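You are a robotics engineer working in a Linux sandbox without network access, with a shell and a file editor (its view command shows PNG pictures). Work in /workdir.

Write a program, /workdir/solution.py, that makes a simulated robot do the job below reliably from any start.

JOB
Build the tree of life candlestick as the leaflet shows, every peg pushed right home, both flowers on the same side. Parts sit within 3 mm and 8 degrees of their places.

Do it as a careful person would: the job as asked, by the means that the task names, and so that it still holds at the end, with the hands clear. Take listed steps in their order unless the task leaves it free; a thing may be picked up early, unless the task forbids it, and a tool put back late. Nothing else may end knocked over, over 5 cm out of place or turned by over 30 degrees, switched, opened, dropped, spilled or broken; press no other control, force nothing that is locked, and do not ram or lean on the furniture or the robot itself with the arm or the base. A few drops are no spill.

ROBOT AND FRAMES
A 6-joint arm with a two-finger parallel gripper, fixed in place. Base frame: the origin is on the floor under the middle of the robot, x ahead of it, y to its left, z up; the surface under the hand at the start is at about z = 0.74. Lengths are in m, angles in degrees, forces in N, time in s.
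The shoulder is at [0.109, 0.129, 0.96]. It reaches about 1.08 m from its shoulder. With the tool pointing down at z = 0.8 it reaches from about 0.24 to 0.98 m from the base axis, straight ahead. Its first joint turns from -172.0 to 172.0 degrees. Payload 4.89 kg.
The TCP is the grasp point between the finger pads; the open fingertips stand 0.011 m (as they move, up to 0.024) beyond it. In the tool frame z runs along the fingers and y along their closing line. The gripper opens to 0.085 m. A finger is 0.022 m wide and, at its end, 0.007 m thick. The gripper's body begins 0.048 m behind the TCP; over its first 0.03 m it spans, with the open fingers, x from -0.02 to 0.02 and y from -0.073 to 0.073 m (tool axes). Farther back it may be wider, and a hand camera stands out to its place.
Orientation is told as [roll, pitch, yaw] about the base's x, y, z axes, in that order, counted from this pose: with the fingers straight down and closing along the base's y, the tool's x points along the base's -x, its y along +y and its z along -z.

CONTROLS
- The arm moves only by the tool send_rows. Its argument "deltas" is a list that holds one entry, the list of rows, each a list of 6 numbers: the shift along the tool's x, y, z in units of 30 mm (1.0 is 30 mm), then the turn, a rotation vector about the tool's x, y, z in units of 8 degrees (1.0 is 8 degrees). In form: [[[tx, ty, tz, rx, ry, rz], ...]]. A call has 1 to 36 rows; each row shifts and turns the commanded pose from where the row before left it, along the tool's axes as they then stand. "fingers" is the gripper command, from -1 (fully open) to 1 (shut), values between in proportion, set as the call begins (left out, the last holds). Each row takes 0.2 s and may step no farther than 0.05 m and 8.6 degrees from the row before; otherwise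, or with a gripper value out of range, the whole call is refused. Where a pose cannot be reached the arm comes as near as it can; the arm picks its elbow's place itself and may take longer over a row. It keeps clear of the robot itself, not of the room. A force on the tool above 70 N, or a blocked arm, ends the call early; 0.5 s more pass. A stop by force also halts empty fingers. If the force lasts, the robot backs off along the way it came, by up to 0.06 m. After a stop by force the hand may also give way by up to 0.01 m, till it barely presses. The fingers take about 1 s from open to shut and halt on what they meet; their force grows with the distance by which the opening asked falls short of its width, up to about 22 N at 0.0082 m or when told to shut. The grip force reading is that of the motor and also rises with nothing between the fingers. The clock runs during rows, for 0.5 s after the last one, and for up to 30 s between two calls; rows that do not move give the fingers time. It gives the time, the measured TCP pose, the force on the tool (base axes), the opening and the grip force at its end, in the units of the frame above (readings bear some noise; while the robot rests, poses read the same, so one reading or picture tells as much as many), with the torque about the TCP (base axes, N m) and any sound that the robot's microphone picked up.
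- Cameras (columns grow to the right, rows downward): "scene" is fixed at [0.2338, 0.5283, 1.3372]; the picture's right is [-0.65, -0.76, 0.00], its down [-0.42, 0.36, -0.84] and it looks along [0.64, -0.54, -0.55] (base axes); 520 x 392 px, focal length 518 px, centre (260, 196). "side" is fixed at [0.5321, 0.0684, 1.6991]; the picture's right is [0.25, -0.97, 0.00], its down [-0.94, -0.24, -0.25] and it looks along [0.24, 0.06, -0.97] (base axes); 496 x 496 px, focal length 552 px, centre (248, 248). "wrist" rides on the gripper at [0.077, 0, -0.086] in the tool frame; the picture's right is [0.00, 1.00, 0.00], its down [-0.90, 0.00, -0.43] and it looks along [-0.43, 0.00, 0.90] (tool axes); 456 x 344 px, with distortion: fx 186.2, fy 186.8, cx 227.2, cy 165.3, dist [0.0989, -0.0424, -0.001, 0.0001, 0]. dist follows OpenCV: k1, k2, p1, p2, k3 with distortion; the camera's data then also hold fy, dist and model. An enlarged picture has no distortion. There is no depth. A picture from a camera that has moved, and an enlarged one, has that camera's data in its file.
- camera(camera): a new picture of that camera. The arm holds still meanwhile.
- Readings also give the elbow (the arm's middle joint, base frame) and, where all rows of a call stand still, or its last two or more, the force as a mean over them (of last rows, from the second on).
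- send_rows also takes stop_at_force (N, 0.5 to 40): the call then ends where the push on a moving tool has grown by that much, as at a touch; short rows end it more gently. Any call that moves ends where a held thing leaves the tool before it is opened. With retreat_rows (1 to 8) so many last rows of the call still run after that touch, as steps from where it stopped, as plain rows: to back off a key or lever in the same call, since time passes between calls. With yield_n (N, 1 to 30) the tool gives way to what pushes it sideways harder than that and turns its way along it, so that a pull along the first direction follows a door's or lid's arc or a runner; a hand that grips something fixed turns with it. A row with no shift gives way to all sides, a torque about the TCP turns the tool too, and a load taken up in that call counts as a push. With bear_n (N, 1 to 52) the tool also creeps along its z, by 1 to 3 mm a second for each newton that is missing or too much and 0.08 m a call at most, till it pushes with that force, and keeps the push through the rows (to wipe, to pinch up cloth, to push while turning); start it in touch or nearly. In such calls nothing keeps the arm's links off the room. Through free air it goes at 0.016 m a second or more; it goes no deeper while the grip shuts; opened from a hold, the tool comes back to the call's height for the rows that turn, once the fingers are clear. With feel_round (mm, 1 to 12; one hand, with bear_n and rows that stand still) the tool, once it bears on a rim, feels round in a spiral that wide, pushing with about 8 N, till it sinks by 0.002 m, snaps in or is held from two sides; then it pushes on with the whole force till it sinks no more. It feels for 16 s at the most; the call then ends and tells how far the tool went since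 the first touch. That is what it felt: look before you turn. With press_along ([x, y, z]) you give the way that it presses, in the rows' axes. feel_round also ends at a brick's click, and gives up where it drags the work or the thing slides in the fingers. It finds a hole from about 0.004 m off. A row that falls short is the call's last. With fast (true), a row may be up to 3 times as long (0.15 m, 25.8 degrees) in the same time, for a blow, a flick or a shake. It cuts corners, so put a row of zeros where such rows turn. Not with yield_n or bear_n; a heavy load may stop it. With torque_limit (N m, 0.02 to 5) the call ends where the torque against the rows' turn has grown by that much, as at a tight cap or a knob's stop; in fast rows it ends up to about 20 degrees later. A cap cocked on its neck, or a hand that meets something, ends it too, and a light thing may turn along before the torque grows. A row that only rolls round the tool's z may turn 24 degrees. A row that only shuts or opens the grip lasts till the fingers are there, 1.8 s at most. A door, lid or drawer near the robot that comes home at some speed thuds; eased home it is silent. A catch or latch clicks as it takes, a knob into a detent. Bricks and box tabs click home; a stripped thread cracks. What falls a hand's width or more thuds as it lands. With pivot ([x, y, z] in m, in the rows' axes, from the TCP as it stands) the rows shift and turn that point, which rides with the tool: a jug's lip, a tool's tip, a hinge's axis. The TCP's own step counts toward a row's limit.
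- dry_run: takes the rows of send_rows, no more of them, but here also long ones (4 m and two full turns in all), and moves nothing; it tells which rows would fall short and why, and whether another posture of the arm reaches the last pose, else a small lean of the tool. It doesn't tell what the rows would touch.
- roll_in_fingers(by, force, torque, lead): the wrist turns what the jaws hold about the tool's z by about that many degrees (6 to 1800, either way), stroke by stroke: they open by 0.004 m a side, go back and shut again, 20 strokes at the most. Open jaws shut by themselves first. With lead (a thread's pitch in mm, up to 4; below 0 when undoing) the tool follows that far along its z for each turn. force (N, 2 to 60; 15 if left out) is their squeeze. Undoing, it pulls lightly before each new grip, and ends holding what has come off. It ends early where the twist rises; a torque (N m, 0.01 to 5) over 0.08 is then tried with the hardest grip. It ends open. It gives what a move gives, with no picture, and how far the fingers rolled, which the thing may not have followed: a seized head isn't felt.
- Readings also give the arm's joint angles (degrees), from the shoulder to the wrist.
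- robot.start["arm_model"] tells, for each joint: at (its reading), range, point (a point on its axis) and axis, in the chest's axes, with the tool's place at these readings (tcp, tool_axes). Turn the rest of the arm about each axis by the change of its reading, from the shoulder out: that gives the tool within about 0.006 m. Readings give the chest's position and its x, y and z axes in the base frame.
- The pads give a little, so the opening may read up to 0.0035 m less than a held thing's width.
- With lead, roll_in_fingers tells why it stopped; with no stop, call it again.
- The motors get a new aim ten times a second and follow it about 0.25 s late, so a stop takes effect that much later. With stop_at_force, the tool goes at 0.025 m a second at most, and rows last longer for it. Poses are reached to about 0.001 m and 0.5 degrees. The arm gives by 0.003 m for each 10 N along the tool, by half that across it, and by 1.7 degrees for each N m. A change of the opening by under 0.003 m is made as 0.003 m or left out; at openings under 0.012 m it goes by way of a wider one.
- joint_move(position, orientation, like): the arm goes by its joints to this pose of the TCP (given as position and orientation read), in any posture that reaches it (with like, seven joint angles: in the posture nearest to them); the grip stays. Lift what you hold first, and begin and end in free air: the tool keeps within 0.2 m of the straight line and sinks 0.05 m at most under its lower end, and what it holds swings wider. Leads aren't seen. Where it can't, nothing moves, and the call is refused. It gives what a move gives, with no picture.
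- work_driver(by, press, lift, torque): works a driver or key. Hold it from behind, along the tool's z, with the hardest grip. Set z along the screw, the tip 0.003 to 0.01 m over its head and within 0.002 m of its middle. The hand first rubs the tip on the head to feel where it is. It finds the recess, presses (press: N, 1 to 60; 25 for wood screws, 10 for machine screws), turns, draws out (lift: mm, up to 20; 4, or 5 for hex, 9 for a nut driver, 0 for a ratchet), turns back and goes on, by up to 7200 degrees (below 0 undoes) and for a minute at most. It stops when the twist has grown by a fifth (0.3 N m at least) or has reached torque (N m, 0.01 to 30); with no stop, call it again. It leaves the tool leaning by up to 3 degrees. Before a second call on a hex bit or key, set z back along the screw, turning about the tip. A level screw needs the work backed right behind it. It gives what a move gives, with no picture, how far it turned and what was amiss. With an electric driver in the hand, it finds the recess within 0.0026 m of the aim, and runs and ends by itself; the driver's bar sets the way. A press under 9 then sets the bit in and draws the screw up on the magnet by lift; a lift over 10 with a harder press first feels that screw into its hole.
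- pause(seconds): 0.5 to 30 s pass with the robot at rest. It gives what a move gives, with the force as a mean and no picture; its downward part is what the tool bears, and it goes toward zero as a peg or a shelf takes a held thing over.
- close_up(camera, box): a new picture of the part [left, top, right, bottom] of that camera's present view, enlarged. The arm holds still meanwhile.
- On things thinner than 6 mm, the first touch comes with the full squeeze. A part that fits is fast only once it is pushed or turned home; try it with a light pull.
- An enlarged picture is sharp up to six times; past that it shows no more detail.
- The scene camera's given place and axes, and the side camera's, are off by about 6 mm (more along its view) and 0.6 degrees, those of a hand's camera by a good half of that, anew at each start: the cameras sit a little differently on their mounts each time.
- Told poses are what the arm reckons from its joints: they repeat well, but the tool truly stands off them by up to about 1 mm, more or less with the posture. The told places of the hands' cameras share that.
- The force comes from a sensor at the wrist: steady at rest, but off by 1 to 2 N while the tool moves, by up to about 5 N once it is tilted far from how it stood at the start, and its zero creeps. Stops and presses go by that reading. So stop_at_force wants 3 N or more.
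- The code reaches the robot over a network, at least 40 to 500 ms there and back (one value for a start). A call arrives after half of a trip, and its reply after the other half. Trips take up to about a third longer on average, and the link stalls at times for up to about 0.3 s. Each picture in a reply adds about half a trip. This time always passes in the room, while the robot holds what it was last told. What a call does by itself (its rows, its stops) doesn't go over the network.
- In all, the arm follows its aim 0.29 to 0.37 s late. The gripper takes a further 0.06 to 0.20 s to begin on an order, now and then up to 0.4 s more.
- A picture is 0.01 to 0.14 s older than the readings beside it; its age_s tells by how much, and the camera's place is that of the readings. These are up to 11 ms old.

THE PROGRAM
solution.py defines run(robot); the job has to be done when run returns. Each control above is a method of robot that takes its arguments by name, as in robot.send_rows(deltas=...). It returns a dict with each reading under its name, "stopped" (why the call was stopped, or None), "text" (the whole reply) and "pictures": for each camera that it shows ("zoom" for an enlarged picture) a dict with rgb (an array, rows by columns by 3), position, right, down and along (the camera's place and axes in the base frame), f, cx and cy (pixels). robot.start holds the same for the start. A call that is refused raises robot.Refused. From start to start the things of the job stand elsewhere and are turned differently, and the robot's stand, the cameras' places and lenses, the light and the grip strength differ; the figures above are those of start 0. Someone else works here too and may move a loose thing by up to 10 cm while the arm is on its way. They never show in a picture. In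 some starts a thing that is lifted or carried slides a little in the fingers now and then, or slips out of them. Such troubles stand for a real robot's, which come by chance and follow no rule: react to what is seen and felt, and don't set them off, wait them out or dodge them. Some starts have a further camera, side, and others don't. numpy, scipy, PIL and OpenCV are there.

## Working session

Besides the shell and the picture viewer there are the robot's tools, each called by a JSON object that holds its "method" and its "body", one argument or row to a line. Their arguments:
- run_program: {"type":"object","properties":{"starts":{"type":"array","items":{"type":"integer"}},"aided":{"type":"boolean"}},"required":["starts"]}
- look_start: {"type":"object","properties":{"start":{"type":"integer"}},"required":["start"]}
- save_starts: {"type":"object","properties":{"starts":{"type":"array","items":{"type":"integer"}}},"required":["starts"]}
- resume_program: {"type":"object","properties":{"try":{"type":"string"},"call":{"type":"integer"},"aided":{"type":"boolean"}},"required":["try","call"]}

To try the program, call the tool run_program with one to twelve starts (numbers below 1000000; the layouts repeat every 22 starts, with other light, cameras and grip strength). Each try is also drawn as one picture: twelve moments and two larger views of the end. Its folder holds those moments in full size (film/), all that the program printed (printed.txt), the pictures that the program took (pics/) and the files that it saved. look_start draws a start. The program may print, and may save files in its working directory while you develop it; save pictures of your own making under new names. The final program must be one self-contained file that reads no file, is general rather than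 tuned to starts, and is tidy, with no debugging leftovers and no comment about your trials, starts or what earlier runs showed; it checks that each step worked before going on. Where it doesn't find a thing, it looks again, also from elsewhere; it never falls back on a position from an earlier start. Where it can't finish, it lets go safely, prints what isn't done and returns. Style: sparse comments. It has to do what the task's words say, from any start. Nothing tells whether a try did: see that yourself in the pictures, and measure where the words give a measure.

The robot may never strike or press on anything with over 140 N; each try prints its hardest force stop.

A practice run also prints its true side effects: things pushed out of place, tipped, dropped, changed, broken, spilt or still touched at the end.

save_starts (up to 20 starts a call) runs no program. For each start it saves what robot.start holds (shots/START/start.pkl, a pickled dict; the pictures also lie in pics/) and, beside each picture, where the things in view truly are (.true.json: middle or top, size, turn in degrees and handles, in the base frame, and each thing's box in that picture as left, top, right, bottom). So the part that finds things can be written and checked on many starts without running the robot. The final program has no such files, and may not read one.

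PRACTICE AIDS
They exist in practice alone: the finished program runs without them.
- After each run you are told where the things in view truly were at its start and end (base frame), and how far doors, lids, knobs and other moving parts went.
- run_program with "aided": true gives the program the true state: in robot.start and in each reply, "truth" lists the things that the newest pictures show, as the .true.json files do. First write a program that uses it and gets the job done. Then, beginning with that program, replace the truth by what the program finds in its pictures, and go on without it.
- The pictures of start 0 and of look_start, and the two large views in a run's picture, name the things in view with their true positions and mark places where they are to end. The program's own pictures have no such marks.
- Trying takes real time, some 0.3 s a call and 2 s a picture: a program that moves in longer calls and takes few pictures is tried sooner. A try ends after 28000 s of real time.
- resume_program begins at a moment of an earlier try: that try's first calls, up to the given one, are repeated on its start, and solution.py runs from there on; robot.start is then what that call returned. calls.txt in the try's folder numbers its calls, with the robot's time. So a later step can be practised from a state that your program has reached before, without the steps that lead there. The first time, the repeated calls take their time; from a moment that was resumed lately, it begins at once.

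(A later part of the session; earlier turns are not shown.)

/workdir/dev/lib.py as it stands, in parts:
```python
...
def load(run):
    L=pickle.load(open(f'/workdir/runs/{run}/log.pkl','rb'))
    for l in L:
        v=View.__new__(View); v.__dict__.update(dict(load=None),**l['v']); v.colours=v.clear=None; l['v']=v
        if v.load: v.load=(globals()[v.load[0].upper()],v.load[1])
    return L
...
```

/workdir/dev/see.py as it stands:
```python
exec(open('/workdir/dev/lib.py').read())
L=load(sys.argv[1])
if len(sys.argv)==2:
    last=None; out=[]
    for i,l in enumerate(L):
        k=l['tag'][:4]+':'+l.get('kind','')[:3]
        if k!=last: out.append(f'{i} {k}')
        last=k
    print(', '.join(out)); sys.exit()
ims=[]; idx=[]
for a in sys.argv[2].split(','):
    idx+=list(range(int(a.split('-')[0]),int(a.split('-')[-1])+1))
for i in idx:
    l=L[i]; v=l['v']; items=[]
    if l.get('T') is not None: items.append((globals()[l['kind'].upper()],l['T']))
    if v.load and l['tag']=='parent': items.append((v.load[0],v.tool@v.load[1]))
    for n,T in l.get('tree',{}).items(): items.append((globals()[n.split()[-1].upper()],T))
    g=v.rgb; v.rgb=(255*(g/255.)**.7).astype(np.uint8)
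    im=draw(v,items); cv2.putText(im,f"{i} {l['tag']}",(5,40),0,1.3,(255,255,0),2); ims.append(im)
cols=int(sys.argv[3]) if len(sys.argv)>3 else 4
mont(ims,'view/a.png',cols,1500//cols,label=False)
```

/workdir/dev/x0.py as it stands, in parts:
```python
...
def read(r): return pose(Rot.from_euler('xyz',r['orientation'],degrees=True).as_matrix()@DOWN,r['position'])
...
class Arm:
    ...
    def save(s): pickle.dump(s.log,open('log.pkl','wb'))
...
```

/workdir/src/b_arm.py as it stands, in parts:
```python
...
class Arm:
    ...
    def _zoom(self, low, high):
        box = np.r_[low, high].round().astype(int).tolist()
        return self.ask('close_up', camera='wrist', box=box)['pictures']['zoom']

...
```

View /workdir/view/a.png

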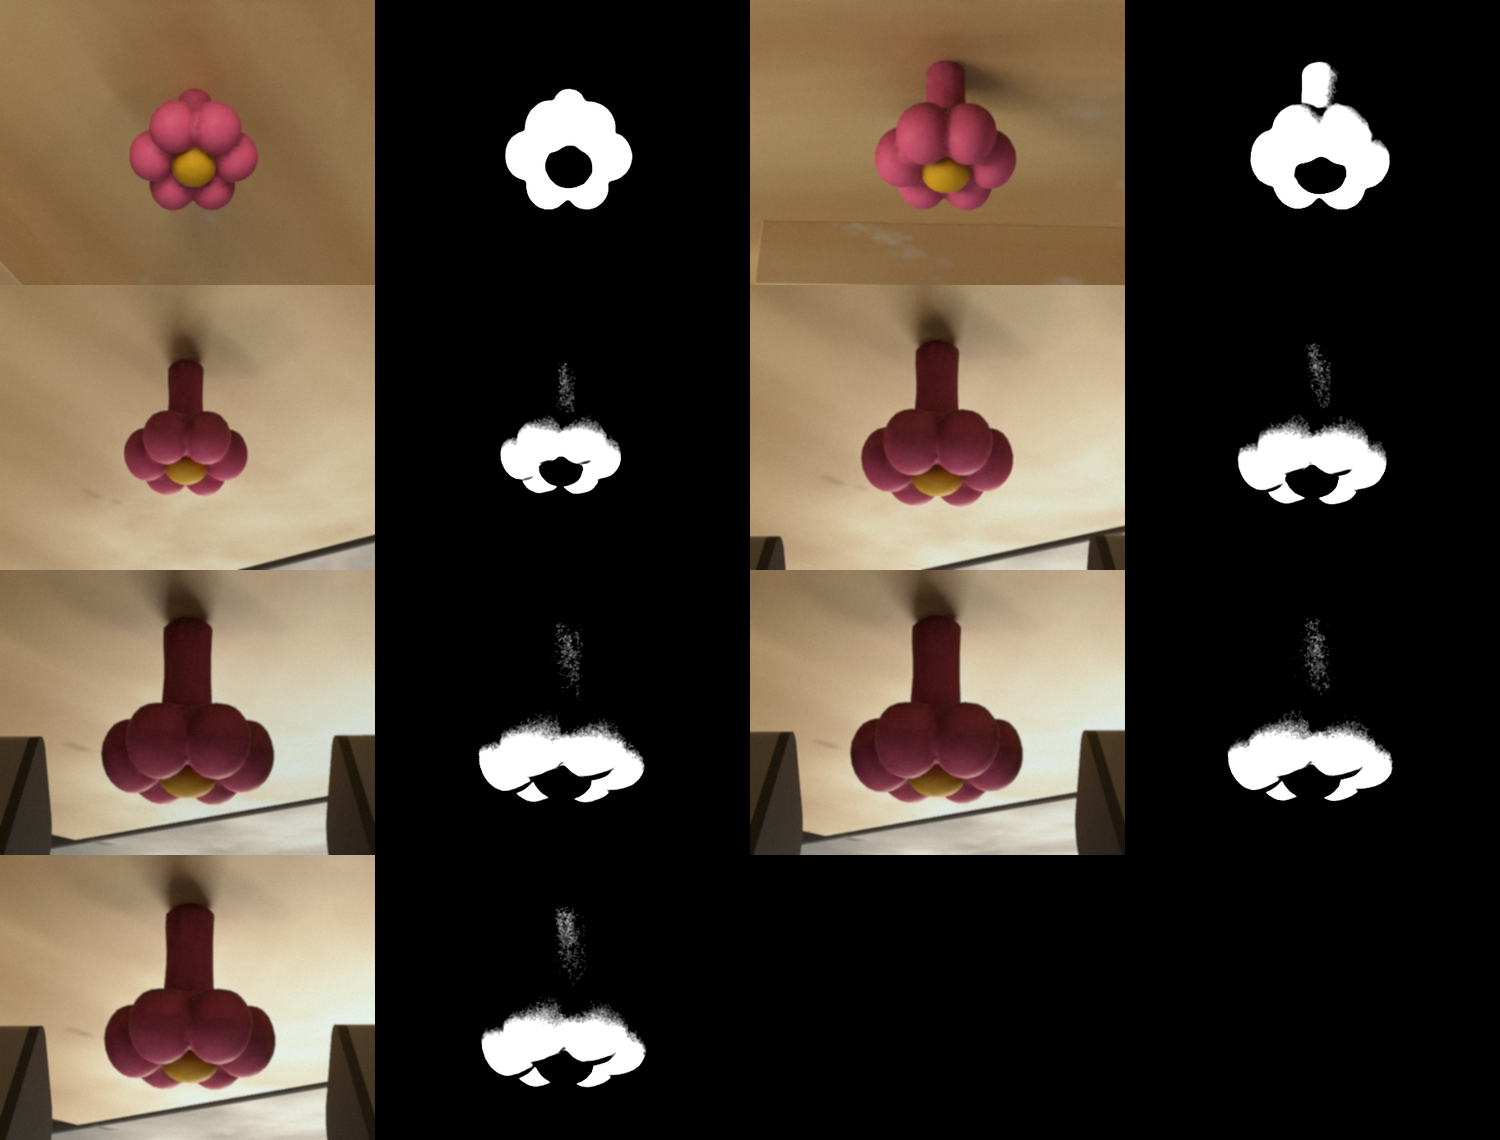

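```bash
cd /workdir && cat src/f_plan.py | sed -n 1,175p; cat src/g_steps.py; python3 -c "
import json,glob,numpy as np
fs=sorted(glob.glob('runs/034_start116/pics/*_zoom.json'))
for f in fs[-175::4]:
    d=json.load(open(f)); p=np.array(d['position']); a=np.array(d['along'])
    print(int(f.split('/')[-1][:3]),p.round(3).tolist(),end='; ')
"
```

```text
# ---------------------------------------------------------------- choosing grasps and views

# Where on the pads a part is taken: mm from the tip, mm off their middle, and the cost of that.
PADS = [(10, 0, 0), (6, 0, 0.6), (16, 0, 0.4), (4, 0, 1.6), (6, 5, 1.0), (6, -5, 1.0), (4, 7, 2.5), (4, -7, 2.5)]
APPROACH, LIFT = 0.07, 0.06


class Grasp:
    """A way to hold a part: the tool's pose in the part's frame, and the width between the pads."""

    def __init__(self, tool, width, cost):
        self.tool, self.width, self.cost = tool, width, cost

    def opening(self, spare):
        return min(self.width + spare, 0.085)


def grasps(kind, best_lean, leans):
    """The grasps of a kind; they cost least where the camera sees the peg best."""
    found = []
    for (x, z, line, width, cost), (depth, off, extra) in itertools.product(kind.grips, PADS):
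        endwise = line is EZ
        down, both_ways = -EX if endwise else -EZ, endwise or x or kind.fold == 1
        for y, lean in itertools.product((line, -line) if both_ways else (line,), (0,) if endwise else leans):
            rot = np.c_[np.cross(y, down), y, down] @ turn(EY, -lean)
            at = np.array([x, 0, z]) * MM - rot @ [off * MM, 0, fingertip(width * MM) - depth * MM]
            found.append(Grasp(pose(rot, at), width * MM, cost + extra + min(abs(lean - best_lean) / 15, 4)))
    return found


def strain(tools):
    """The cost of tool poses that lean far or come near the joints' limits."""
    slack = joints_for(tools)[1]
    tilt = np.degrees(np.arccos(np.clip(-tools[:, 2, 2], -1, 1)))
    return np.where((slack > 2) & (tilt < 100), (tilt / 55) ** 2 + np.clip(22 - slack, 0, None) / 7, np.inf)


def tightness(room):
    return np.where(room > 0.7 * MM, 9 * MM / (np.abs(room) + MM), np.inf)


def moved(tools, by):
    out = tools.copy()
    out[:, :3, 3] += by
    return out


def best_pose(tools, width, opening, rise, boxes):
    """Of tool poses at which to take or leave a part, the one with the most room: its cost and number."""
    ways = [moved(tools, -back * tools[:, :3, 2]) for back in (0, 0.02, 0.045, APPROACH)] + [moved(tools, rise)]
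    cost = np.max([strain(way) for way in (ways[0], ways[3], ways[4])], 0)
    usable = np.isfinite(cost)
    if not usable.any():
        return np.inf, 0
    room = np.minimum(clearance(np.concatenate([way[usable] for way in ways]), hand_balls(opening), boxes, 0.03)
                      .reshape(len(ways), -1).min(0), clearance(tools[usable], hand_balls(width), boxes, 0.03))
    cost[usable] += tightness(room)
    return cost.min(), cost.argmin()


def suits(kind, grasp, opening):
    """Whether the hand passes the part itself, and then touches it with the pads alone."""
    shut, boxes = hand_balls(grasp.width), kind.boxes(inv(grasp.tool))
    balls = [shut + np.where(shut[:, 3:] > 0.004, 0.002, -0.0022) * [0, 0, 0, 1]]
    balls += [hand_balls(opening) - [0, 0, back, 0] for back in (0, 0.012, 0.025, 0.04)]
    balls = np.vstack(balls)
    return min((box.distance(balls[:, :3]) - balls[:, 3]).min() for box in boxes) > 0.001


def plan_grasp(kind, T, wishes, rise, best_lean, boxes, leans=range(-170, 181, 10)):
    """The best (grasp, pose of the part, opening) for the first set of goals that allows one, or None."""
    if not kind.fold and abs(T[2, 2]) < 0.95:
        T = T @ upright(0, 0, 0, np.degrees(np.arctan2(T[2, 1], T[2, 0])))
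    takes = T @ kind.turns
    options = [(grasp.cost + strain(takes @ grasp.tool).min(), grasp) for grasp in grasps(kind, best_lean, leans)]

    @functools.lru_cache(None)
    def taking(grasp):
        found = [(np.inf, 0, 0)]
        for spare, extra in ((0.018, 0), (0.009, 1)):
            cost, number = best_pose(takes @ grasp.tool, grasp.width, grasp.opening(spare), LIFT * EZ, boxes)
            if np.isfinite(cost) and suits(kind, grasp, grasp.opening(spare)):
                found.append((grasp.cost + cost + extra, number, grasp.opening(spare)))
        return min(found)

    for goals in wishes:
        least, best = np.inf, None
        bounds = [(cost + strain(goals @ grasp.tool).min(), grasp) for cost, grasp in options]
        for bound, grasp in sorted(bounds, key=FIRST):
            if bound + 0.6 >= least:
                break
            cost, number, opening = taking(grasp)
            if cost < least:
                cost += best_pose(goals @ grasp.tool, grasp.width, grasp.opening(0.008), rise, boxes)[0]
            if cost < least:
                least, best = cost, (grasp, takes[number], opening)
        if best is not None:
            return best
    return None


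def behind(kind, T, way):
    """Tool poses with the shut fingertips just behind a part that is to be pushed that way, and their costs."""
    hand, middle = hand_balls(0), apply(T, kind.middle)
    low, high = kind.lowest(T), -kind.lowest(pose(DOWN) @ T)
    backs = np.arange(0.002, kind.radius + 0.02, 0.002)[:, None] * way
    tools, costs = [], []
    for yaw, lean in itertools.product(range(-160, 161, 20), range(-30, 76, 15)):
        rot = turn(EZ, yaw) @ turn(EY, -lean) @ DOWN
        bottoms = hand[:, :3] @ rot.T - hand[:, 3:] * EZ
        tip = bottoms[bottoms[:, 2] < bottoms[:, 2].min() + MM].mean(0)
        near = hand[bottoms[:, 2] < tip[2] + high - low]
        for share, aside in itertools.product((0.25, 0.5, 0.75), (0, -0.008, 0.008)):
            tool = pose(rot, np.r_[middle[:2], low + share * (high - low)] + aside * np.cross(EZ, way) - tip)
            points = apply(tool, near[:, :3]) - backs[:, None] + np.array([0, 0.006, 0.012])[:, None, None, None] * EZ
            gaps = np.min([box.distance(points) - near[:, 3] for box in kind.boxes(T)], (0, 1, 3))
            if gaps[0] < -MM and gaps.max() > 1.5 * MM:
                tools.append(shifted(tool, -backs[np.argmax(gaps > 1.5 * MM)]))
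                costs.append(3 * share + 3 * max(0, -rot[:, 2] @ way) + 300 * abs(aside))
    return np.array(tools), np.array(costs)


def plan_pushes(kind, T, boxes, inland):
    """Pushes that give a part more room and keep it from the table's edge, the best first, as (tool pose, shift)."""
    body, middle, hand, found = kind.balls(T), apply(T, kind.middle), hand_balls(0), []
    for way in ring(1, 0, n=24)[:, :3]:
        shifts = np.arange(0, 0.13, 0.01)[:, None] * way
        room = np.min([(box.distance(body[:, :3] + shifts[:, None]) - body[:, 3]).min(1) for box in boxes], 0)
        above = np.min([box.distance(middle + 0.14 * EZ + shifts) for box in boxes], 0)
        costs = 600 * np.clip(0.04 - inland(middle + shifts + 0.06 * way), 0, None)
        costs += 35 * shifts @ way - 400 * np.minimum(room, 0.025) - 80 * np.minimum(above, 0.15)
        free = np.minimum.accumulate(room) > min(room[0], 0.002) - 0.002
        if not free[2]:
            continue
        (tools, effort), options = behind(kind, T, way), []
        worst = np.zeros(len(tools))
        for shift, cost in zip(shifts[free], costs):
            gaps = np.min([clearance(moved(tools, shift + up * EZ), hand, boxes, 0.02) for up in (0, 0.015, 0.03)], 0)
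            worst = np.maximum(worst, strain(moved(tools, shift)) + tightness(gaps))
            tools, effort, worst = (values[np.isfinite(worst)] for values in (tools, effort, worst))
            if not len(tools):
                break
            if shift @ way > 0.015:
                options.append((cost + np.min(effort + worst), tools[np.argmin(effort + worst)], shift))
        found += sorted(options, key=FIRST)[:1]
    return [push for _, *push in sorted(found, key=FIRST)]


def viewpoints(targets, distance, leans, start, balls, boxes, count):
    """Free tool poses that show the targets (points, and boxes that may hide them) from different sides."""
    points = np.vstack([points for points, _ in targets])
    middle = (points.min(0) + points.max(0)) / 2
    options = np.array([looking_at(middle, yaw, lean, distance * far)
                        for yaw in range(-160, 161, 20) for lean in leans for far in (1, 1.35)])
    options = options[(joints_for(options)[1] > 6) & (clearance(options, balls, boxes) > 0.025)]
    eyes = options[:, :3, 3] + options[:, :3, :3] @ MOUNT[:3, 3]
    cost = np.linalg.norm(eyes - middle, axis=1) / distance
    for points, blockers in targets:
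        covered = np.zeros(len(eyes) * len(points), bool)
        for box in blockers:
            covered |= box.hides(np.tile(points, (len(eyes), 1)), np.repeat(eyes, len(points), 0))
        cost += 4 / len(targets) ** 0.5 * covered.reshape(len(eyes), len(points)).mean(1)
    chosen = []
    while len(chosen) < count and np.isfinite(cost).any():
        k = np.argmin(cost + [gap(start, T)[0] + gap(start, T)[1] / 250 for T in options])
        start = options[k]
        chosen.append(start)
        apart = np.array([angle(eye - middle, eyes[k] - middle) for eye in eyes])
        cost += np.where(apart < 10, np.inf, np.clip(38 - apart, 0, None) / 6)
    return chosen


# ---------------------------------------------------------------- the leaflet's steps

class Step:
    """A part and its seat in its parent: how deep it goes in, how hard it is pushed, how the hand best leans."""

    def __init__(self, name, kind, parent, at, depth, push, lean):
        self.name, self.kind, self.parent = name, kind, parent
        self.depth, self.push, self.lean = depth * MM, push, lean
        self.seat = pose(np.c_[EX, EZ, -EY] if kind is FLOWER else np.eye(3), np.array(at) * MM)


STEPS = [Step('trunk', TRUNK, 'foot', (0, 0, 12.5), 17, 4, 15),
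         Step('bough', BOUGH, 'trunk', (0, 0, 76.8), 46, 4, 0),
         Step('left flower', FLOWER, 'bough', (-36, 7, 13.9), 15.6, 0, 40),
         Step('right flower', FLOWER, 'bough', (36, 7, 13.9), 15.6, 0, 40),
         Step('wreath', WREATH, 'trunk', (0, 0, 102.7), 20, 4, 10),
         Step('left socket', SOCKET, 'bough', (-65.85, 0, 33.3), 10.2, 1.2, 25),
         Step('right socket', SOCKET, 'bough', (65.85, 0, 33.3), 10.2, 1.2, 25),
         Step('left candle', CANDLE, 'left socket', (0, 0, 16.3), 10.5, 1.2, 20),
         Step('right candle', CANDLE, 'right socket', (0, 0, 16.3), 10.5, 1.2, 20),
         Step('bird', BIRD, 'wreath', (0, 0, 85.8), 8.3, 3, 20)]


def foot_yaw(foot, views):
    """The foot's pose with its yaw set to its dots, by the least turn."""
    around = np.vstack([view.on_level(match_dots(view, foot, 0.013)[0], foot[2, 3] + DOTS[0, 2]) for view in views])
    around = apply(inv(foot), around)
    around = around[np.abs(np.hypot(around[:, 0], around[:, 1]) - DOTS[0, 0]) < 2.5 * MM]
    if len(around) < 6:
        return foot
    return foot @ upright(0, 0, 0, dot_phase(around))


def misfit(step, parent, T):
    """How far (m) and how askew (degrees) a part is from its seat."""
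    seat = parent @ step.seat
    askew = angle(T[:3, 2], seat[:3, 2])
    if step.kind.fold in (1, 2):
        askew = min(gap(T @ twist, seat)[1] for twist in step.kind.turns)
    return np.linalg.norm(apply(T, step.kind.middle) - apply(seat, step.kind.middle)), askew
390 [0.684, -0.122, 1.017]; 399 [0.682, -0.122, 1.004]; 427 [0.842, 0.048, 0.895]; 438 [0.892, -0.14, 0.83]; 446 [0.599, -0.008, 0.977]; 453 [0.598, -0.011, 0.963]; 479 [0.863, -0.089, 0.895]; 491 [0.891, -0.099, 0.83]; 500 [0.696, -0.054, 0.987]; 507 [0.722, -0.033, 0.965]; 531 [0.801, -0.159, 0.921]; 541 [0.888, 0.004, 0.852]; 550 [0.628, 0.068, 1.017]; 557 [0.659, 0.08, 0.995]; 582 [0.71, -0.285, 0.982]; 591 [0.855, -0.239, 0.881]; 602 [0.876, -0.19, 1.017]; 608 [0.846, -0.206, 1.0]; 633 [0.891, -0.103, 0.903]; 642 [0.885, -0.122, 0.856]; 651 [0.707, -0.15, 1.093]; 658 [0.683, -0.125, 1.068]; 673 [0.682, -0.125, 1.068]; 685 [0.686, -0.126, 1.066]; 699 [0.685, -0.125, 1.068]; 712 [0.685, -0.125, 1.07]; 733 [0.686, -0.124, 1.068]; 746 [0.685, -0.123, 1.068]; 759 [0.681, -0.126, 1.066]; 779 [0.682, -0.124, 1.068]; 792 [0.68, -0.129, 1.067]; 813 [0.554, -0.018, 0.884]; 830 [0.423, 0.066, 1.218]; 835 [0.599, 0.359, 1.219]; 839 [0.599, 0.359, 1.219]; 844 [0.757, -0.038, 1.198]; 849 [0.592, -0.312, 1.197]; 853 [0.592, -0.312, 1.197]; 863 [0.65, -0.2, 0.856]; 873 [0.472, -0.075, 0.804]; 893 [0.469, -0.021, 0.931]; 904 [0.774, -0.142, 1.13]; 910 [0.801, -0.117, 1.084]; 918 [0.803, -0.117, 1.076]; 
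```

```bash
cd /workdir && python3 -c "
from PIL import Image, ImageDraw
import glob
fs=sorted(glob.glob('runs/034_start116/pics/*_zoom.png'))
fs=[f for f in fs if 630<=int(f.split('/')[-1][:3])<=700]+[f for f in fs if 870<=int(f.split('/')[-1][:3])<=925]
print(len(fs))
fs=fs[:18]+fs[-12:]
W=Image.new('RGB',(250*6,215*5))
for i,f in enumerate(fs):
    im=Image.open(f).convert('RGB'); im.thumbnail((250,215))
    ImageDraw.Draw(im).text((4,4),f.split('/')[-1][:3],fill='yellow'); W.paste(im,((i%6)*250,(i//6)*215))
W.save('view/f116.png')
"
```

```text
44
```

View /workdir/view/f116.png

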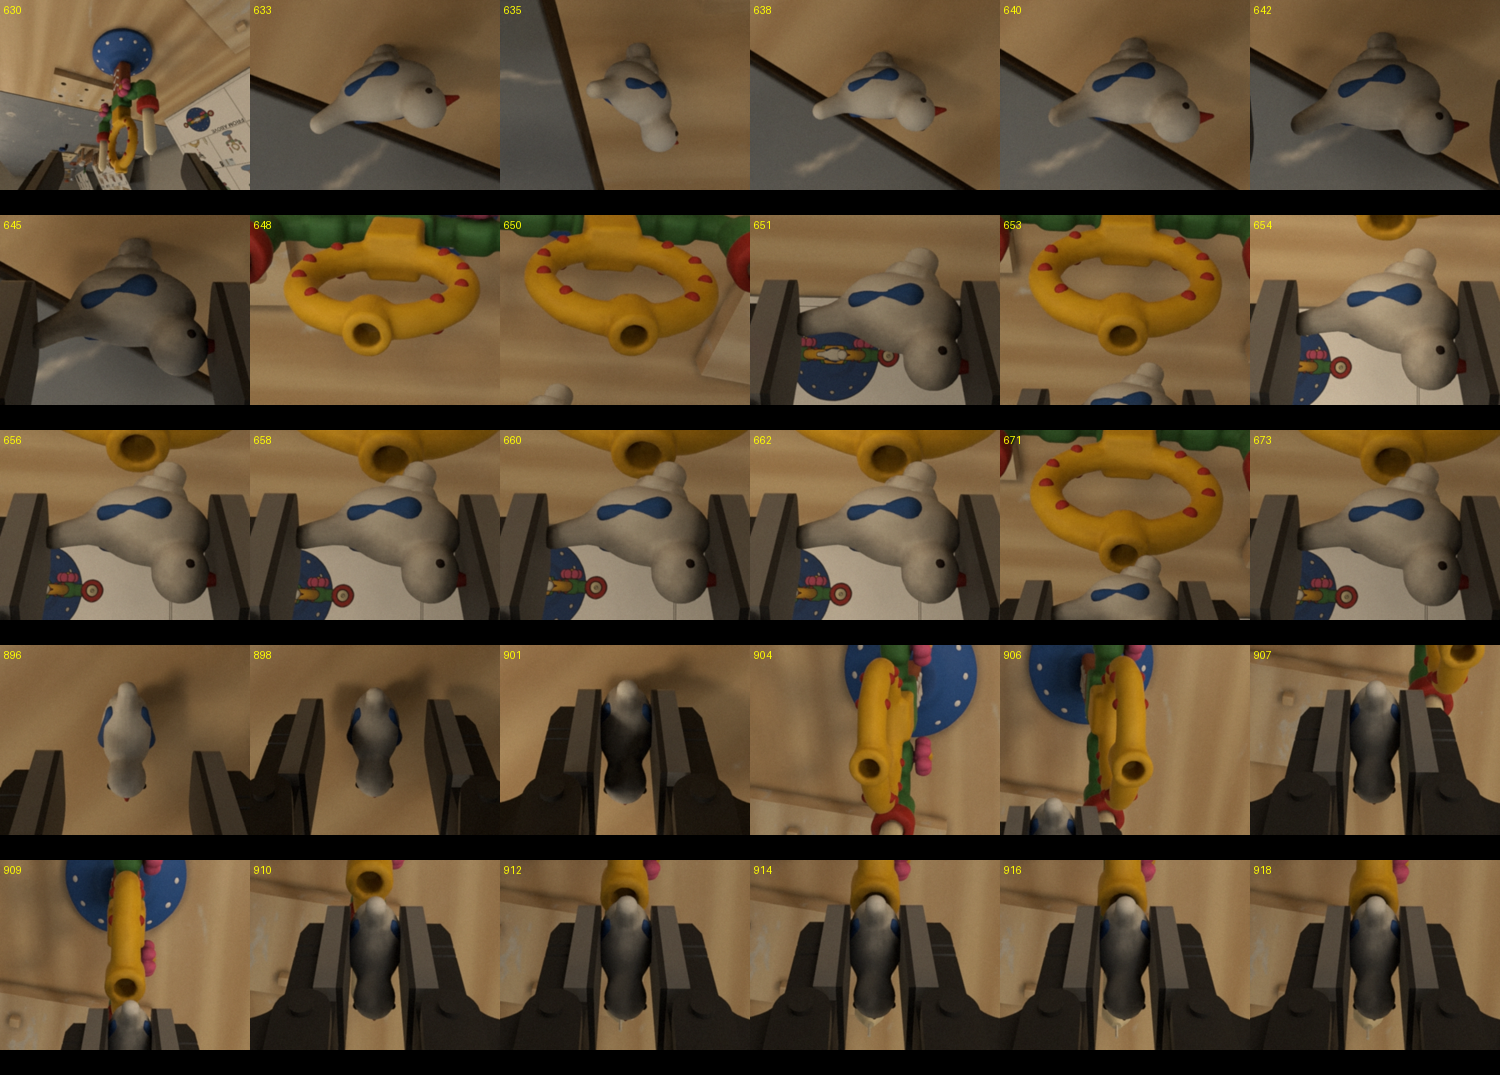

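```bash
cd /workdir && cp solution.py dev/final_034.py && cp -r src dev/src_034 && cat build.sh final.sh dev/e7.py dev/ed.py && ./build.sh dev/e7.py && du -sh runs && df -h . | tail -1
```

```text
#!/bin/bash
cd /workdir; cat src/[a-y]_*.py dev/dbg.py "$@" > solution.py
#!/bin/bash
cd /workdir; cat src/[a-z]_*.py | grep -v '#DEV$' > ${1:-solution.py}
import traceback, io, contextlib
PATIENCE=6
def run(robot):
    out=io.StringIO(); j=Job(robot)
    with contextlib.redirect_stdout(out):
        try:
            j.build(); j.withdraw()
            print('LEFT',[s.name for s in j.left_to_do()])
        except Exception: print(traceback.format_exc()[-700:])
    dump(); t=out.getvalue(); open('out.txt','w').write(t)
    L=t.strip().split('\n'); print(' | '.join([l[15:] for l in L if l.startswith('Looking')]+[L[-1][:150]]),'JAM',t.count('JAM'),'SLID',t.count('SLID'))
def sub(path,old,new,cnt=1):
    s=open(path).read(); assert s.count(old)>=1,(path,old); open(path,'w').write(s.replace(old,new) if cnt==0 else s.replace(old,new,cnt))
def between(path,a,b,new):
    s=open(path).read(); i=s.index(a); j=s.index(b,i) if b else len(s); open(path,'w').write(s[:i]+new+s[j:])
A,B,C,D,E,F,G,H,J=['/workdir/src/'+n+'.py' for n in 'a_kin b_arm c_shape d_fit e_find f_plan g_steps h_table i_job'.split()]
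7.8G	runs
/dev/vda        252G  9.4G   72G  12% /
```

{"method": "run_program", "body": {
  "starts": [114,116],
  "aided": true
}}

```text
start 114: the program ran to its end; ended at 1243 s after 682 calls; force stops 0; side effects: none; picture: runs/035_start114/film.png
truly, at the start (base frame, m): candlestick foot middle [0.803, 0.099, 0.755], turned -76.0 degrees; clay trunk middle [0.7, 0.149, 0.802], turned 119.0 degrees; clay bough middle [0.64, 0.278, 0.784], turned 37.0 degrees; clay wreath middle [0.709, 0.256, 0.809], turned 37.0 degrees; clay bird middle [0.948, -0.102, 0.758], turned -93.0 degrees; candle socket middle [1.003, 0.115, 0.753], turned -98.0 degrees; candle middle [0.945, 0.041, 0.78], turned -45.0 degrees; clay flower middle [0.796, -0.121, 0.754], turned -138.0 degrees; candle socket middle [0.927, 0.175, 0.753], turned 114.0 degrees; candle middle [0.981, 0.004, 0.78], turned -45.0 degrees; clay flower middle [0.916, -0.15, 0.753], turned -176.0 degrees
truly, at the end (base frame, m): candlestick foot middle [0.805, 0.1, 0.755], turned -78.0 degrees; clay trunk middle [0.805, 0.099, 0.814], turned 102.0 degrees; clay bough middle [0.804, 0.099, 0.852], turned -79.0 degrees; clay wreath middle [0.805, 0.099, 0.903], turned 102.0 degrees; clay bird middle [0.805, 0.097, 0.959], turned -78.0 degrees; candle socket middle [0.817, 0.035, 0.876], turned -105.0 degrees; candle middle [0.792, 0.163, 0.91], turned -63.0 degrees; clay flower middle [0.805, 0.062, 0.844], turned -78.0 degrees; candle socket middle [0.792, 0.164, 0.876], turned 127.0 degrees; candle middle [0.818, 0.035, 0.91], turned -7.0 degrees; clay flower middle [0.791, 0.134, 0.844], turned -94.0 degrees
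truly, parts that move: brown mailer right inner wall turns from 90 (shut) to 0 (open) degrees: 0 at the start, 0 to 0 on the way, 0 at the end; brown mailer right lid wing turns from 90 (shut) to 0 (open) degrees: 0 at the start, 0 to 0 on the way, 0 at the end
the flower is not where it was. | LEFT [] JAM 2 SLID 1

start 116: the program ran to its end; ended at 1199 s after 713 calls; force stops 0; side effects: none; picture: runs/035_start116/film.png
truly, at the start (base frame, m): candlestick foot middle [0.753, -0.061, 0.755], turned -48.0 degrees; clay trunk middle [0.5, -0.025, 0.802], turned -164.0 degrees; clay bough middle [0.671, 0.142, 0.784], turned 33.0 degrees; clay wreath middle [0.738, 0.116, 0.809], turned 33.0 degrees; clay bird middle [0.98, -0.132, 0.758], turned -96.0 degrees; candle socket middle [0.891, -0.032, 0.753], turned -25.0 degrees; candle middle [0.874, -0.1, 0.78], turned -45.0 degrees; clay flower middle [0.808, -0.167, 0.763], turned -45.0 degrees; candle socket middle [0.852, 0.001, 0.753], turned -171.0 degrees; candle middle [0.911, -0.137, 0.78], turned -45.0 degrees; clay flower middle [0.721, -0.262, 0.754], turned -147.0 degrees; pegged painting block middle [0.688, 0.117, 0.756], turned -57.0 degrees; incense packet middle [0.407, 0.117, 0.749], turned 41.0 degrees; clay ash dish middle [0.481, 0.191, 0.748], turned -45.0 degrees; brown mailer right inner wall middle [0.356, 0.216, 0.741], turned to 0.0 degrees (shut 90.0, open 0.0); brown mailer right wall top middle [0.332, 0.241, 0.741], turned to 0.0 degrees (shut 90.0, open 0.0)
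truly, at the end (base frame, m): candlestick foot middle [0.753, -0.06, 0.755], turned -47.0 degrees; clay trunk middle [0.753, -0.06, 0.814], turned -47.0 degrees; clay bough middle [0.752, -0.061, 0.852], turned 132.0 degrees; clay wreath middle [0.753, -0.06, 0.903], turned 133.0 degrees; clay bird middle [0.754, -0.061, 0.959], turned -49.0 degrees; candle socket middle [0.796, -0.109, 0.876], turned 5.0 degrees; candle middle [0.797, -0.109, 0.91], turned -168.0 degrees; clay flower middle [0.723, -0.039, 0.844], turned 128.0 degrees; candle socket middle [0.708, -0.012, 0.876], turned 74.0 degrees; candle middle [0.708, -0.012, 0.91], turned -173.0 degrees; clay flower middle [0.772, -0.092, 0.844], turned -33.0 degrees
truly, parts that move: brown mailer right inner wall turns from 90 (shut) to 0 (open) degrees: 0 at the start, 0 to 0 on the way, 0 at the end; brown mailer right wall top turns from 90 (shut) to 0 (open) degrees: 0 at the start, 0 to 0 on the way, 0 at the end
LEFT [] JAM 12 SLID 3
```

```bash
cd /workdir && sed -n '/== bird/,$p' runs/035_start116/out.txt | grep -v "^     [0-9-]" | cut -c1-170 | head -70; echo ------; grep -n "^==\|JAM\|SLID\|Looking" runs/035_start116/out.txt | cut -c1-100 | tr '\n' ';'; echo; echo -----; sed -n '/== left flower/,/== wreath/p' runs/035_start114/out.txt | grep "^==\|inside\|JAM\|Looking\|SLID\|locate\|grasp" | cut -c1-170
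```

```text
== bird 971.6
  locate [ 979.2 -130.7  739.9] z[ 0.  -0.1] yaw -96.3 met 1.02
  grasp [ 2.5 -2.9 44.6] z[0.  9.9] yaw -90.0 lean 10 open 57 tool [ 976.1 -132.9  784.5] z[ 9.9 -1. ] yaw 173.7
   near met 0.90 [-0.4056 -0.1049 -0.0758] tool off [  0.4391   3.8614 -69.5389]
   near met 0.94 [-0.65   -0.0474  0.3357] tool off [  0.4646  -0.0934 -30.4415]
   near met 0.95 [-0.8227 -0.0278  0.5913] tool off [-0.8154  0.2036  0.3976]
   grip t=1000.3 [ 974.9 -133.2  785. ] aim-at [ 0.7 -3.7 -0.1] F [-0.7  0.5  0.1] M [-0.1, -0.05, -0.04] w 0.0388 42.1  
   held [-0.2  0.2  0.2] z[ 2.5 -0.1] yaw -1.3
   track [200 0.08 0.12] [ 0.9  0.2 -8.2] met 0.56 loose 0.72 [-0.  -0.1 -0. ] [-0.3 -0.   0.3] tip [ 4.32  2.91 44.17]
   parent met 0.92 [ 0.1  0.1 -0.2] z[ 0. -0.] yaw -0.4
   track [200 0.46 0.46] [0. 0. 0.] met 0.54 loose 0.82 SLID [-0.5  0.5 -0.5] [ -0.3 -12.2   0.5] tip [-0.03  3.48 43.93]
   track [200 0.44 0.46] [ 0.  -1.2 -0.2] met 0.72 [-0.1  0.4 -0.1] [-0.6 -0.   0.6] tip [-0.13  4.07 43.87]
   track [200 0.50 0.50] [0. 0. 0.] met 0.70 [-0.1  0.4 -0. ] [-0.6 -0.   0.7] tip [-0.13  4.11 43.87]
   miss [-0.3 -0.6  0.5] z[0.1 0.3] yaw -0.4
   track [200 0.47 0.47] [0. 0. 0.] met 0.71 [-0.1  0.4 -0.1] [-0.6 -0.   0.6] tip [-0.13  4.09 43.86]
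   miss [0.7 0.5 0.5] z[-0.3 -0.6] yaw -0.4
   track [200 0.52 0.52] [0. 0. 0.] met 0.72 [-0.1  0.4 -0. ] [-0.6 -0.1  0.6] tip [-0.12  4.07 43.88]
   miss [-0.3 -0.3  0.5] z[ 0.4 -0.4] yaw -0.4
   JAM 0.0 0.0
   parent met 0.87 [-0.   0.1 -0. ] z[-0. -0.] yaw 0.1
   track [200 0.50 0.50] [0. 0. 0.] met 0.73 [-0.1  0.4 -0. ] [-0.6 -0.   0.6] tip [-0.11  4.04 43.88]
   miss [ 0.  -0.8 -0.3] z[-0.3  0.5] yaw 0.2
   track [200 0.48 0.48] [0. 0. 0.] met 0.71 [-0.1  0.4 -0. ] [-0.7 -0.   0.7] tip [-0.13  4.12 43.87]
   miss [-0.2  0.1  0.5] z[-0.3 -0.6] yaw 0.1
   JAM -0.0012 0.0
   parent met 0.91 [ 0.  -0.1  0.1] z[0. 0.] yaw -0.1
   track [200 0.50 0.50] [0. 0. 0.] met 0.76 [-0.1  0.4 -0. ] [-0.6 -0.   0.7] tip [-0.12  4.1  43.88]
   miss [-0.1  0.3  0.3] z[0.1 0.3] yaw -0.5
   track [200 0.53 0.53] [0. 0. 0.] met 0.71 [-0.   0.5 -0. ] [-0.6 -0.1  0.6] tip [-0.1   4.12 43.9 ]
   miss [0.1 0.  0.3] z[-0.2  0.9] yaw -0.4
   JAM 0.0012 0.0
   parent met 0.92 [-0.  0.  0.] z[ 0. -0.] yaw 0.0
   track [200 0.48 0.48] [0. 0. 0.] met 0.72 [-0.   0.4 -0. ] [-0.6 -0.1  0.7] tip [-0.1   4.08 43.9 ]
   miss [ 0.3 -0.  -0.1] z[-0.2 -0.2] yaw 0.1
   JAM 0.0 0.0011
   parent met 0.92 [-0.  -0.1 -0. ] z[0. 0.] yaw -0.0
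   track [200 0.46 0.46] [0. 0. 0.] met 0.72 [-0.1  0.5 -0. ] [-0.7 -0.   0.8] tip [-0.12  4.17 43.87]
   miss [ 0.3 -0.1  0.8] z[0.1 0.3] yaw -0.0
   track [200 0.50 0.50] [0. 0. 0.] met 0.75 [-0.1  0.4 -0. ] [-0.8 -0.   0.7] tip [-0.13  4.11 43.87]
   miss [0.1 0.3 0.8] z[ 0.5 -0.4] yaw -0.0
   JAM 0.0 -0.0011
   parent met 0.91 [-0.   0.1  0. ] z[ 0. -0.] yaw 0.0
   track [200 0.50 0.50] [0. 0. 0.] met 0.71 [-0.   0.4 -0. ] [-0.7 -0.   0.5] tip [-0.1   4.09 43.89]
   miss [ 0.6  0.2 -0.1] z[0.1 0.3] yaw 0.2
   track [200 0.50 0.50] [0. 0. 0.] met 0.68 loose 0.77 [-0.1  0.5 -0. ] [-0.6 -0.1  0.7] tip [-0.11  4.18 43.89]
   miss [ 0.5  0.2 -0.1] z[-0.   0.3] yaw 0.1
   track [200 0.52 0.52] [0. 0. 0.] met 0.69 loose 0.80 [-0.1  0.4 -0. ] [-0.5 -0.   0.6] tip [-0.13  4.06 43.87]
   miss [-0.3  0.   0.3] z[0.7 0.6] yaw 0.2
   JAM -0.0024 0.0
   parent met 0.91 [ 0.  -0.1 -0. ] z[0. 0.] yaw -0.0
   track [200 0.47 0.47] [0. 0. 0.] met 0.70 [-0.1  0.5 -0. ] [-0.8 -0.1  0.8] tip [-0.12  4.18 43.88]
   miss [ 0.  -0.5  0.4] z[ 0.1 -0.1] yaw -0.0
   track [200 0.50 0.50] [0. 0. 0.] met 0.72 [-0.   0.5 -0. ] [-0.8 -0.1  0.7] tip [-0.11  4.18 43.89]
   miss [-0.   0.2  0.2] z[ 0.3 -0.8] yaw 0.0
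   JAM 0.0024 0.0
   parent met 0.92 [-0.  0.  0.] z[ 0. -0.] yaw 0.0
   track [200 0.51 0.51] [0. 0. 0.] met 0.72 [-0.1  0.6 -0. ] [-0.6 -0.   0.8] tip [-0.12  4.24 43.87]
   miss [ 0.2  0.2 -0.3] z[-0.5  0.1] yaw -0.5
   JAM 0.0012 0.0011
   parent met 0.91 [-0.  -0.1 -0. ] z[-0.   0.1] yaw -0.0
   track [200 0.52 0.52] [0. 0. 0.] met 0.73 [-0.   0.5 -0. ] [-0.8 -0.1  0.8] tip [-0.11  4.2  43.89]
   miss [ 0.2  0.1 -0.6] z[0.3 0.3] yaw 0.0
   JAM -0.0012 -0.0011
   parent met 0.91 [-0.1  0.1 -0.1] z[ 0. -0.] yaw 0.0
   track [200 0.51 0.51] [0. 0. 0.] met 0.73 [-0.   0.5 -0. ] [-0.8 -0.1  0.8] tip [-0.1   4.17 43.89]
   miss [ 0.5  0.5 -0.5] z[-0.4  0.1] yaw -0.0
   track [200 0.53 0.53] [0. 0. 0.] met 0.76 [-0.   0.5 -0. ] [-0.8 -0.1  0.7] tip [-0.09  4.22 43.9 ]
   miss [-0.  -0.  -0.4] z[0.4 0.8] yaw 0.0
   JAM 0.0012 -0.0011
   parent met 0.91 [ 0.  -0.1  0. ] z[-0.  0.] yaw -0.0
------
3:== trunk 44.1;11:   track [200 0.08 0.18] [ 1.8  1.5 -0.5] met 0.95 loose 0.99 SLID [0.3 0.1 2.7] [-0.3 -1.  -0. ];37:== bough 142.3;77:== left flower 238.3;116:== right flower 360.0;156:== wreath 490.1;194:== left socket 587.8;202:   track [200 0.11 0.19] [0.2 0.2 0.5] met 0.98 loose 0.99 SLID [-0.1  0.   0.4] [ 0.1 -0.7 -0. ;232:== right socket 697.3;267:== left candle 786.4;308:== right candle 873.4;348:== bird 971.6;358:   track [200 0.46 0.46] [0. 0. 0.] met 0.54 loose 0.82 SLID [-0.5  0.5 -0.5] [ -0.3 -12.2   0.5;371:   JAM 0.0 0.0;381:   JAM -0.0012 0.0;392:   JAM 0.0012 0.0;400:   JAM 0.0 0.0011;411:   JAM 0.0 -0.0011;424:   JAM -0.0024 0.0;435:   JAM 0.0024 0.0;444:   JAM 0.0012 0.0011;453:   JAM -0.0012 -0.0011;464:   JAM 0.0012 -0.0011;474:   JAM -0.0012 0.0011;486:   JAM -0.0036000000000000003 0.0;
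-----
== left flower 257.2
  locate [ 797.5 -120.7  740. ] z[-0.  0.] yaw 41.7 met 0.06
Looking again: the flower is not where it was.
== left flower 313.9
  locate [ 916.3 -135.2  751.9] z[  4.  -57.2] yaw 2.2 met 0.89
  grasp [-18.5   0.   32.4] z[56.4  0. ] yaw 180.0 lean 80 open 44 tool [ 914.1 -167.7  770.1] z[13.  10.5] yaw 96.5
   track [200 0.10 0.18] [-0.4 -0.2 -2. ] met 0.96 loose 0.99 SLID [-0.9 -0.1  0.6] [-0.5 -0.2  0.9] tip [27.37  0.73 24.91]
   inside -1.4 met 0.99 [0.1005 0.3011] [803.9  99.6 829.4] z[-0. -0.] yaw -80.3 [-1.7   0.62  0.28]
   inside -0.6 met 0.95 [-0.3059  0.8463] [806.8 100.2 829.4] z[0.9 0.3] yaw -82.1 [-1.79  0.69 -0.33]
   JAM 0.0 0.0
   inside -1.1 met 0.96 [-1.7002  0.4851] [806.5 100.2 829.4] z[0.9 0.4] yaw -82.1 [-2.06  0.71 -0.04]
   inside -1.0 met 0.92 [-1.3542  0.6413] [809.1 101.3 829.5] z[0.4 0. ] yaw -84.1 [-3.03  0.28 -0.37]
   JAM -0.0012 0.0
   inside -0.3 met 0.97 [ 0.6197 -0.2071] [809.2 101.4 829.5] z[0.4 0.4] yaw -83.9 [-2.56  0.35 -0.81]
   inside 3.5 met 0.97 [ 1.2518 -0.0741] [808.3 101.3 829.5] z[0.8 0.2] yaw -83.5 [-1.84  0.29 -0.94]
   inside 6.7 met 1.00 [0.9905 0.547 ] [807.9 101.2 829.5] z[0.8 0.1] yaw -83.3 [-2.01  0.3  -0.95]
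   inside 8.9 met 0.95 [1.4051 0.1624] [808.8 101.3 829.4] z[0.5 0.2] yaw -83.6 [-2.11  0.95 -0.54]
   inside 10.6 met 0.96 [1.3974 0.1758] [809.8 101.2 829.5] z[ 0.5 -0.1] yaw -84.4 [-3.    1.07  0.15]
   inside 10.9 met 0.96 [1.4184 0.156 ] [810.7 101.7 829.5] z[ 0.5 -0.1] yaw -85.5 [-3.03  0.88 -0.36]
== right flower 475.6
  locate [ 855.4 -173.3  767.8] z[-0.  0.] yaw 41.7 met 0.95
  grasp [16.3  0.  -8.2] z[-28.6   0. ] yaw 0.0 lean -150 open 26 tool [ 839.9 -168.2  776. ] z[27.2 -9. ] yaw 161.6
  locate [726.3 -35.  752.1] z[-30.5  48.5] yaw -150.5 met 0.94
  grasp [ 0. 20. 29.] z[  0.  -57.3] yaw 90.0 lean 90 open 44 tool [706.6 -13.4 771.8] z[12.3  8.5] yaw -57.9
   inside 1.4 met 1.00 [ 0.2354 -0.6152] [805.8  99.2 829.5] z[ 0.  -0.1] yaw -78.1 [ 0.12 -0.4   0.59]
   inside 4.2 met 1.00 [0.1492 0.0271] [805.6  99.4 829.5] z[ 0.1 -0.1] yaw -77.8 [ 0.07 -0.36  0.44]
   inside 6.7 met 1.00 [ 0.346  -0.4383] [805.9  99.4 829.5] z[ 0.  -0.2] yaw -77.5 [ 0.16 -0.39  0.58]
   inside 9.4 met 1.00 [ 0.0432 -0.1442] [806.1  99.3 829.5] z[ 0.1 -0.3] yaw -77.6 [ 0.31 -0.47  0.66]
   inside 12.5 met 1.00 [ 0.2022 -0.1962] [805.8  99.3 829.5] z[ 0.  -0.1] yaw -77.5 [ 0.1  -0.56  0.72]
== wreath 685.1
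```

```bash
cd /workdir && python3 -c "
from PIL import Image, ImageDraw
import glob,json,numpy as np
fs=sorted(glob.glob('runs/033_start114/pics/*_zoom.png'))
fs=[f for f in fs if 225<=int(f.split('/')[-1][:3])<=350]
print(len(fs))
fs=fs[:48]
W=Image.new('RGB',(187*8,165*6))
for i,f in enumerate(fs):
    im=Image.open(f).convert('RGB'); im.thumbnail((187,165))
    ImageDraw.Draw(im).text((4,4),f.split('/')[-1][:3],fill='yellow'); W.paste(im,((i%8)*187,(i//8)*165))
W.save('view/f114.png')
"; python3 dev/see.py 035_start116 | tail -c 900
```

```text
50
 89 loca:wre, 91 appr:wre, 94 grip:wre, 95 trac:wre, 96 pare:tru, 99 trac:wre, 104 tree:, 106 loca:soc, 108 appr:soc, 111 grip:soc, 112 trac:soc, 113 pare:bou, 116 trac:soc, 121 tree:, 123 loca:soc, 125 appr:soc, 128 grip:soc, 129 trac:soc, 130 pare:bou, 133 trac:soc, 136 tree:, 138 loca:can, 140 appr:can, 143 grip:can, 144 trac:can, 145 pare:soc, 148 trac:can, 153 tree:, 155 loca:can, 157 appr:can, 160 grip:can, 161 trac:can, 162 pare:soc, 165 trac:can, 169 tree:, 171 loca:bir, 173 appr:bir, 176 grip:bir, 177 trac:bir, 178 pare:wre, 181 trac:bir, 186 pare:wre, 189 trac:bir, 191 pare:wre, 194 trac:bir, 196 pare:wre, 199 trac:bir, 200 pare:wre, 203 trac:bir, 205 pare:wre, 208 trac:bir, 211 pare:wre, 214 trac:bir, 216 pare:wre, 219 trac:bir, 220 pare:wre, 223 trac:bir, 224 pare:wre, 227 trac:bir, 229 pare:wre, 232 trac:bir, 234 pare:wre, 237 trac:bir, 240 pare:wre, 243 trac:bir, 246 tree:
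```

View /workdir/view/f114.png

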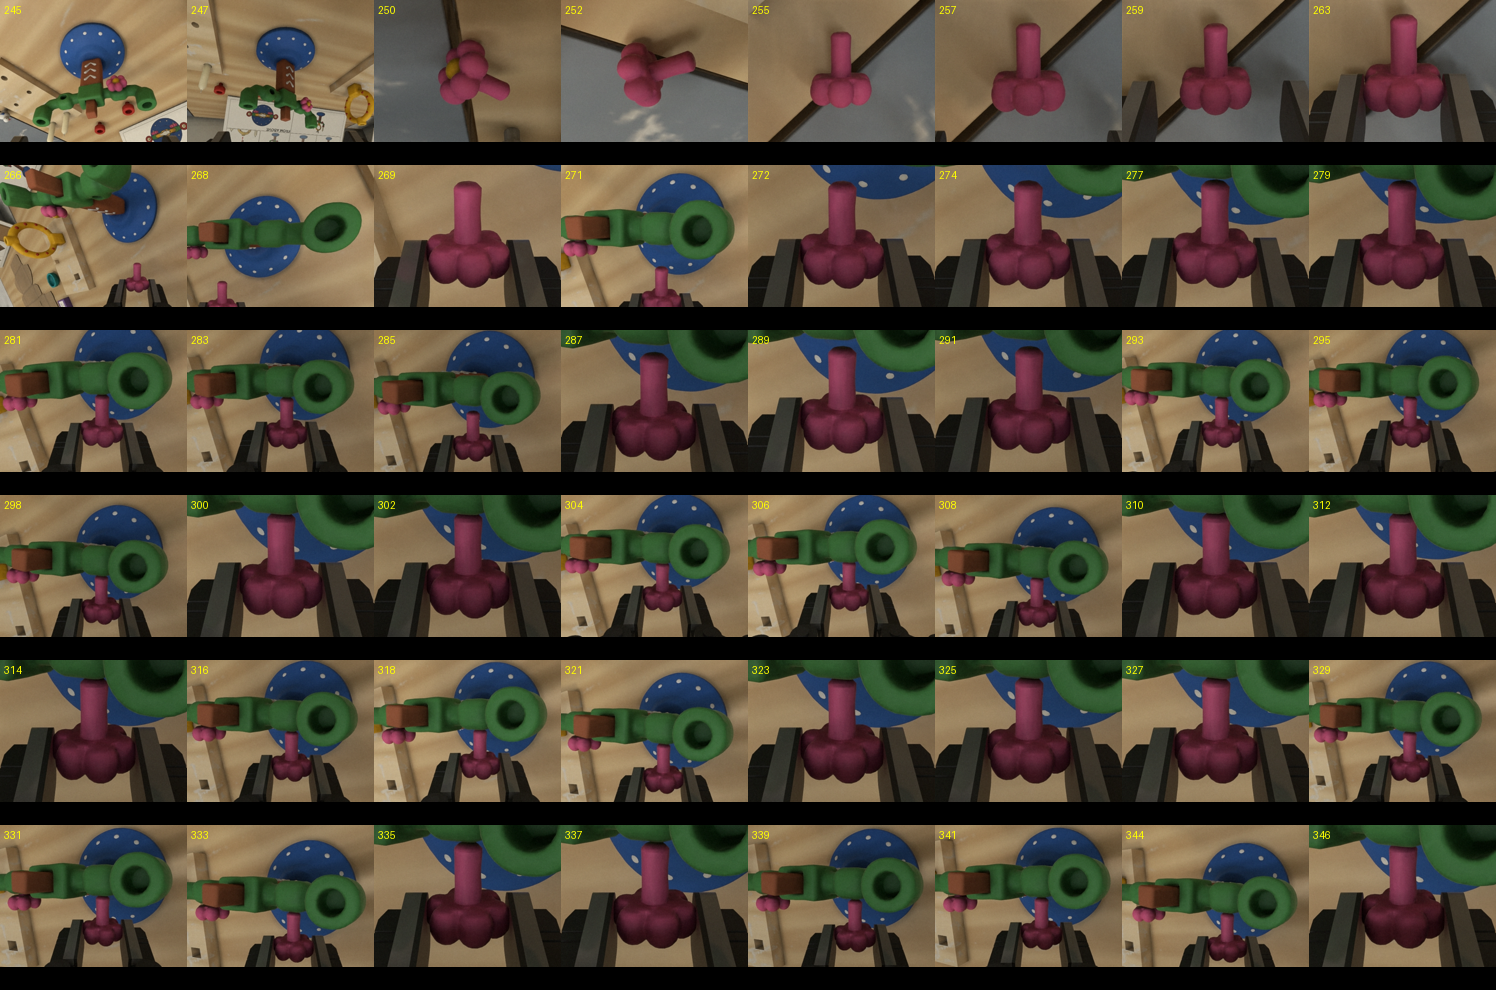

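```bash
cd /workdir && python3 - <<'EOF'
import glob,re,collections
T=[(0, 0), (-1.2, 0), (1.2, 0), (0, 1.1), (0, -1.1), (-2.4, 0), (2.4, 0), (1.2, 1.1), (-1.2, -1.1),(1.2, -1.1), (-1.2, 1.1), (-3.6, 0), (3.6, 0),'fail']
stat=collections.defaultdict(list); tot=collections.Counter()
fs=sorted(glob.glob('runs/*/out.txt'))
for f in fs:
    if int(f.split('/')[1][:3])<17: continue
    for seg in open(f).read().split('== ')[1:]:
        name=seg.split('\n')[0].split()[-2]
        if 'miss' not in seg: continue
        tot[name]+=1; n=seg.count('JAM')
        g=re.findall(r'lean (-?\d+) open (\d+)',seg)
        if n: stat[name].append((f.split('/')[1].replace('start',''),T[min(n,13)],g[-1] if g else None))
print(tot)
for k,v in stat.items():
    print(k)
    for x in v: print('   ',x)
EOF
python3 dev/see.py 035_start116 176,177,181,182 4
```

```text
Counter({'flower': 63, 'socket': 58, 'candle': 45, 'trunk': 33, 'bough': 32, 'wreath': 26, 'bird': 22})
flower
    ('017_8', (-1.2, 0), ('70', '42'))
    ('022_0', (2.4, 0), ('40', '44'))
    ('022_1', (2.4, 0), ('50', '44'))
    ('023_0', (1.2, 0), ('40', '44'))
    ('023_5', (1.2, 0), ('60', '44'))
    ('024_4', 'fail', ('-90', '44'))
    ('025_59', (1.2, 0), ('90', '44'))
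    ('026_56', (-1.2, 0), ('30', '44'))
    ('026_63', (-1.2, 0), ('60', '44'))
    ('028_69', (-1.2, 0), ('50', '44'))
    ('028_69', (1.2, 0), ('80', '44'))
    ('028_71', (1.2, 0), ('40', '44'))
    ('028_79', (1.2, 0), ('40', '44'))
    ('028_82', (-1.2, 0), ('60', '35'))
    ('028_82', (1.2, 0), ('90', '44'))
    ('035_114', (1.2, 0), ('80', '44'))
wreath
    ('022_3', (0, -1.1), ('10', '85'))
candle
    ('023_5', (-1.2, 0), ('20', '31'))
bird
    ('023_5', (-1.2, 0), ('10', '34'))
    ('028_79', (0, -1.1), ('40', '57'))
    ('035_116', (3.6, 0), ('10', '57'))
```

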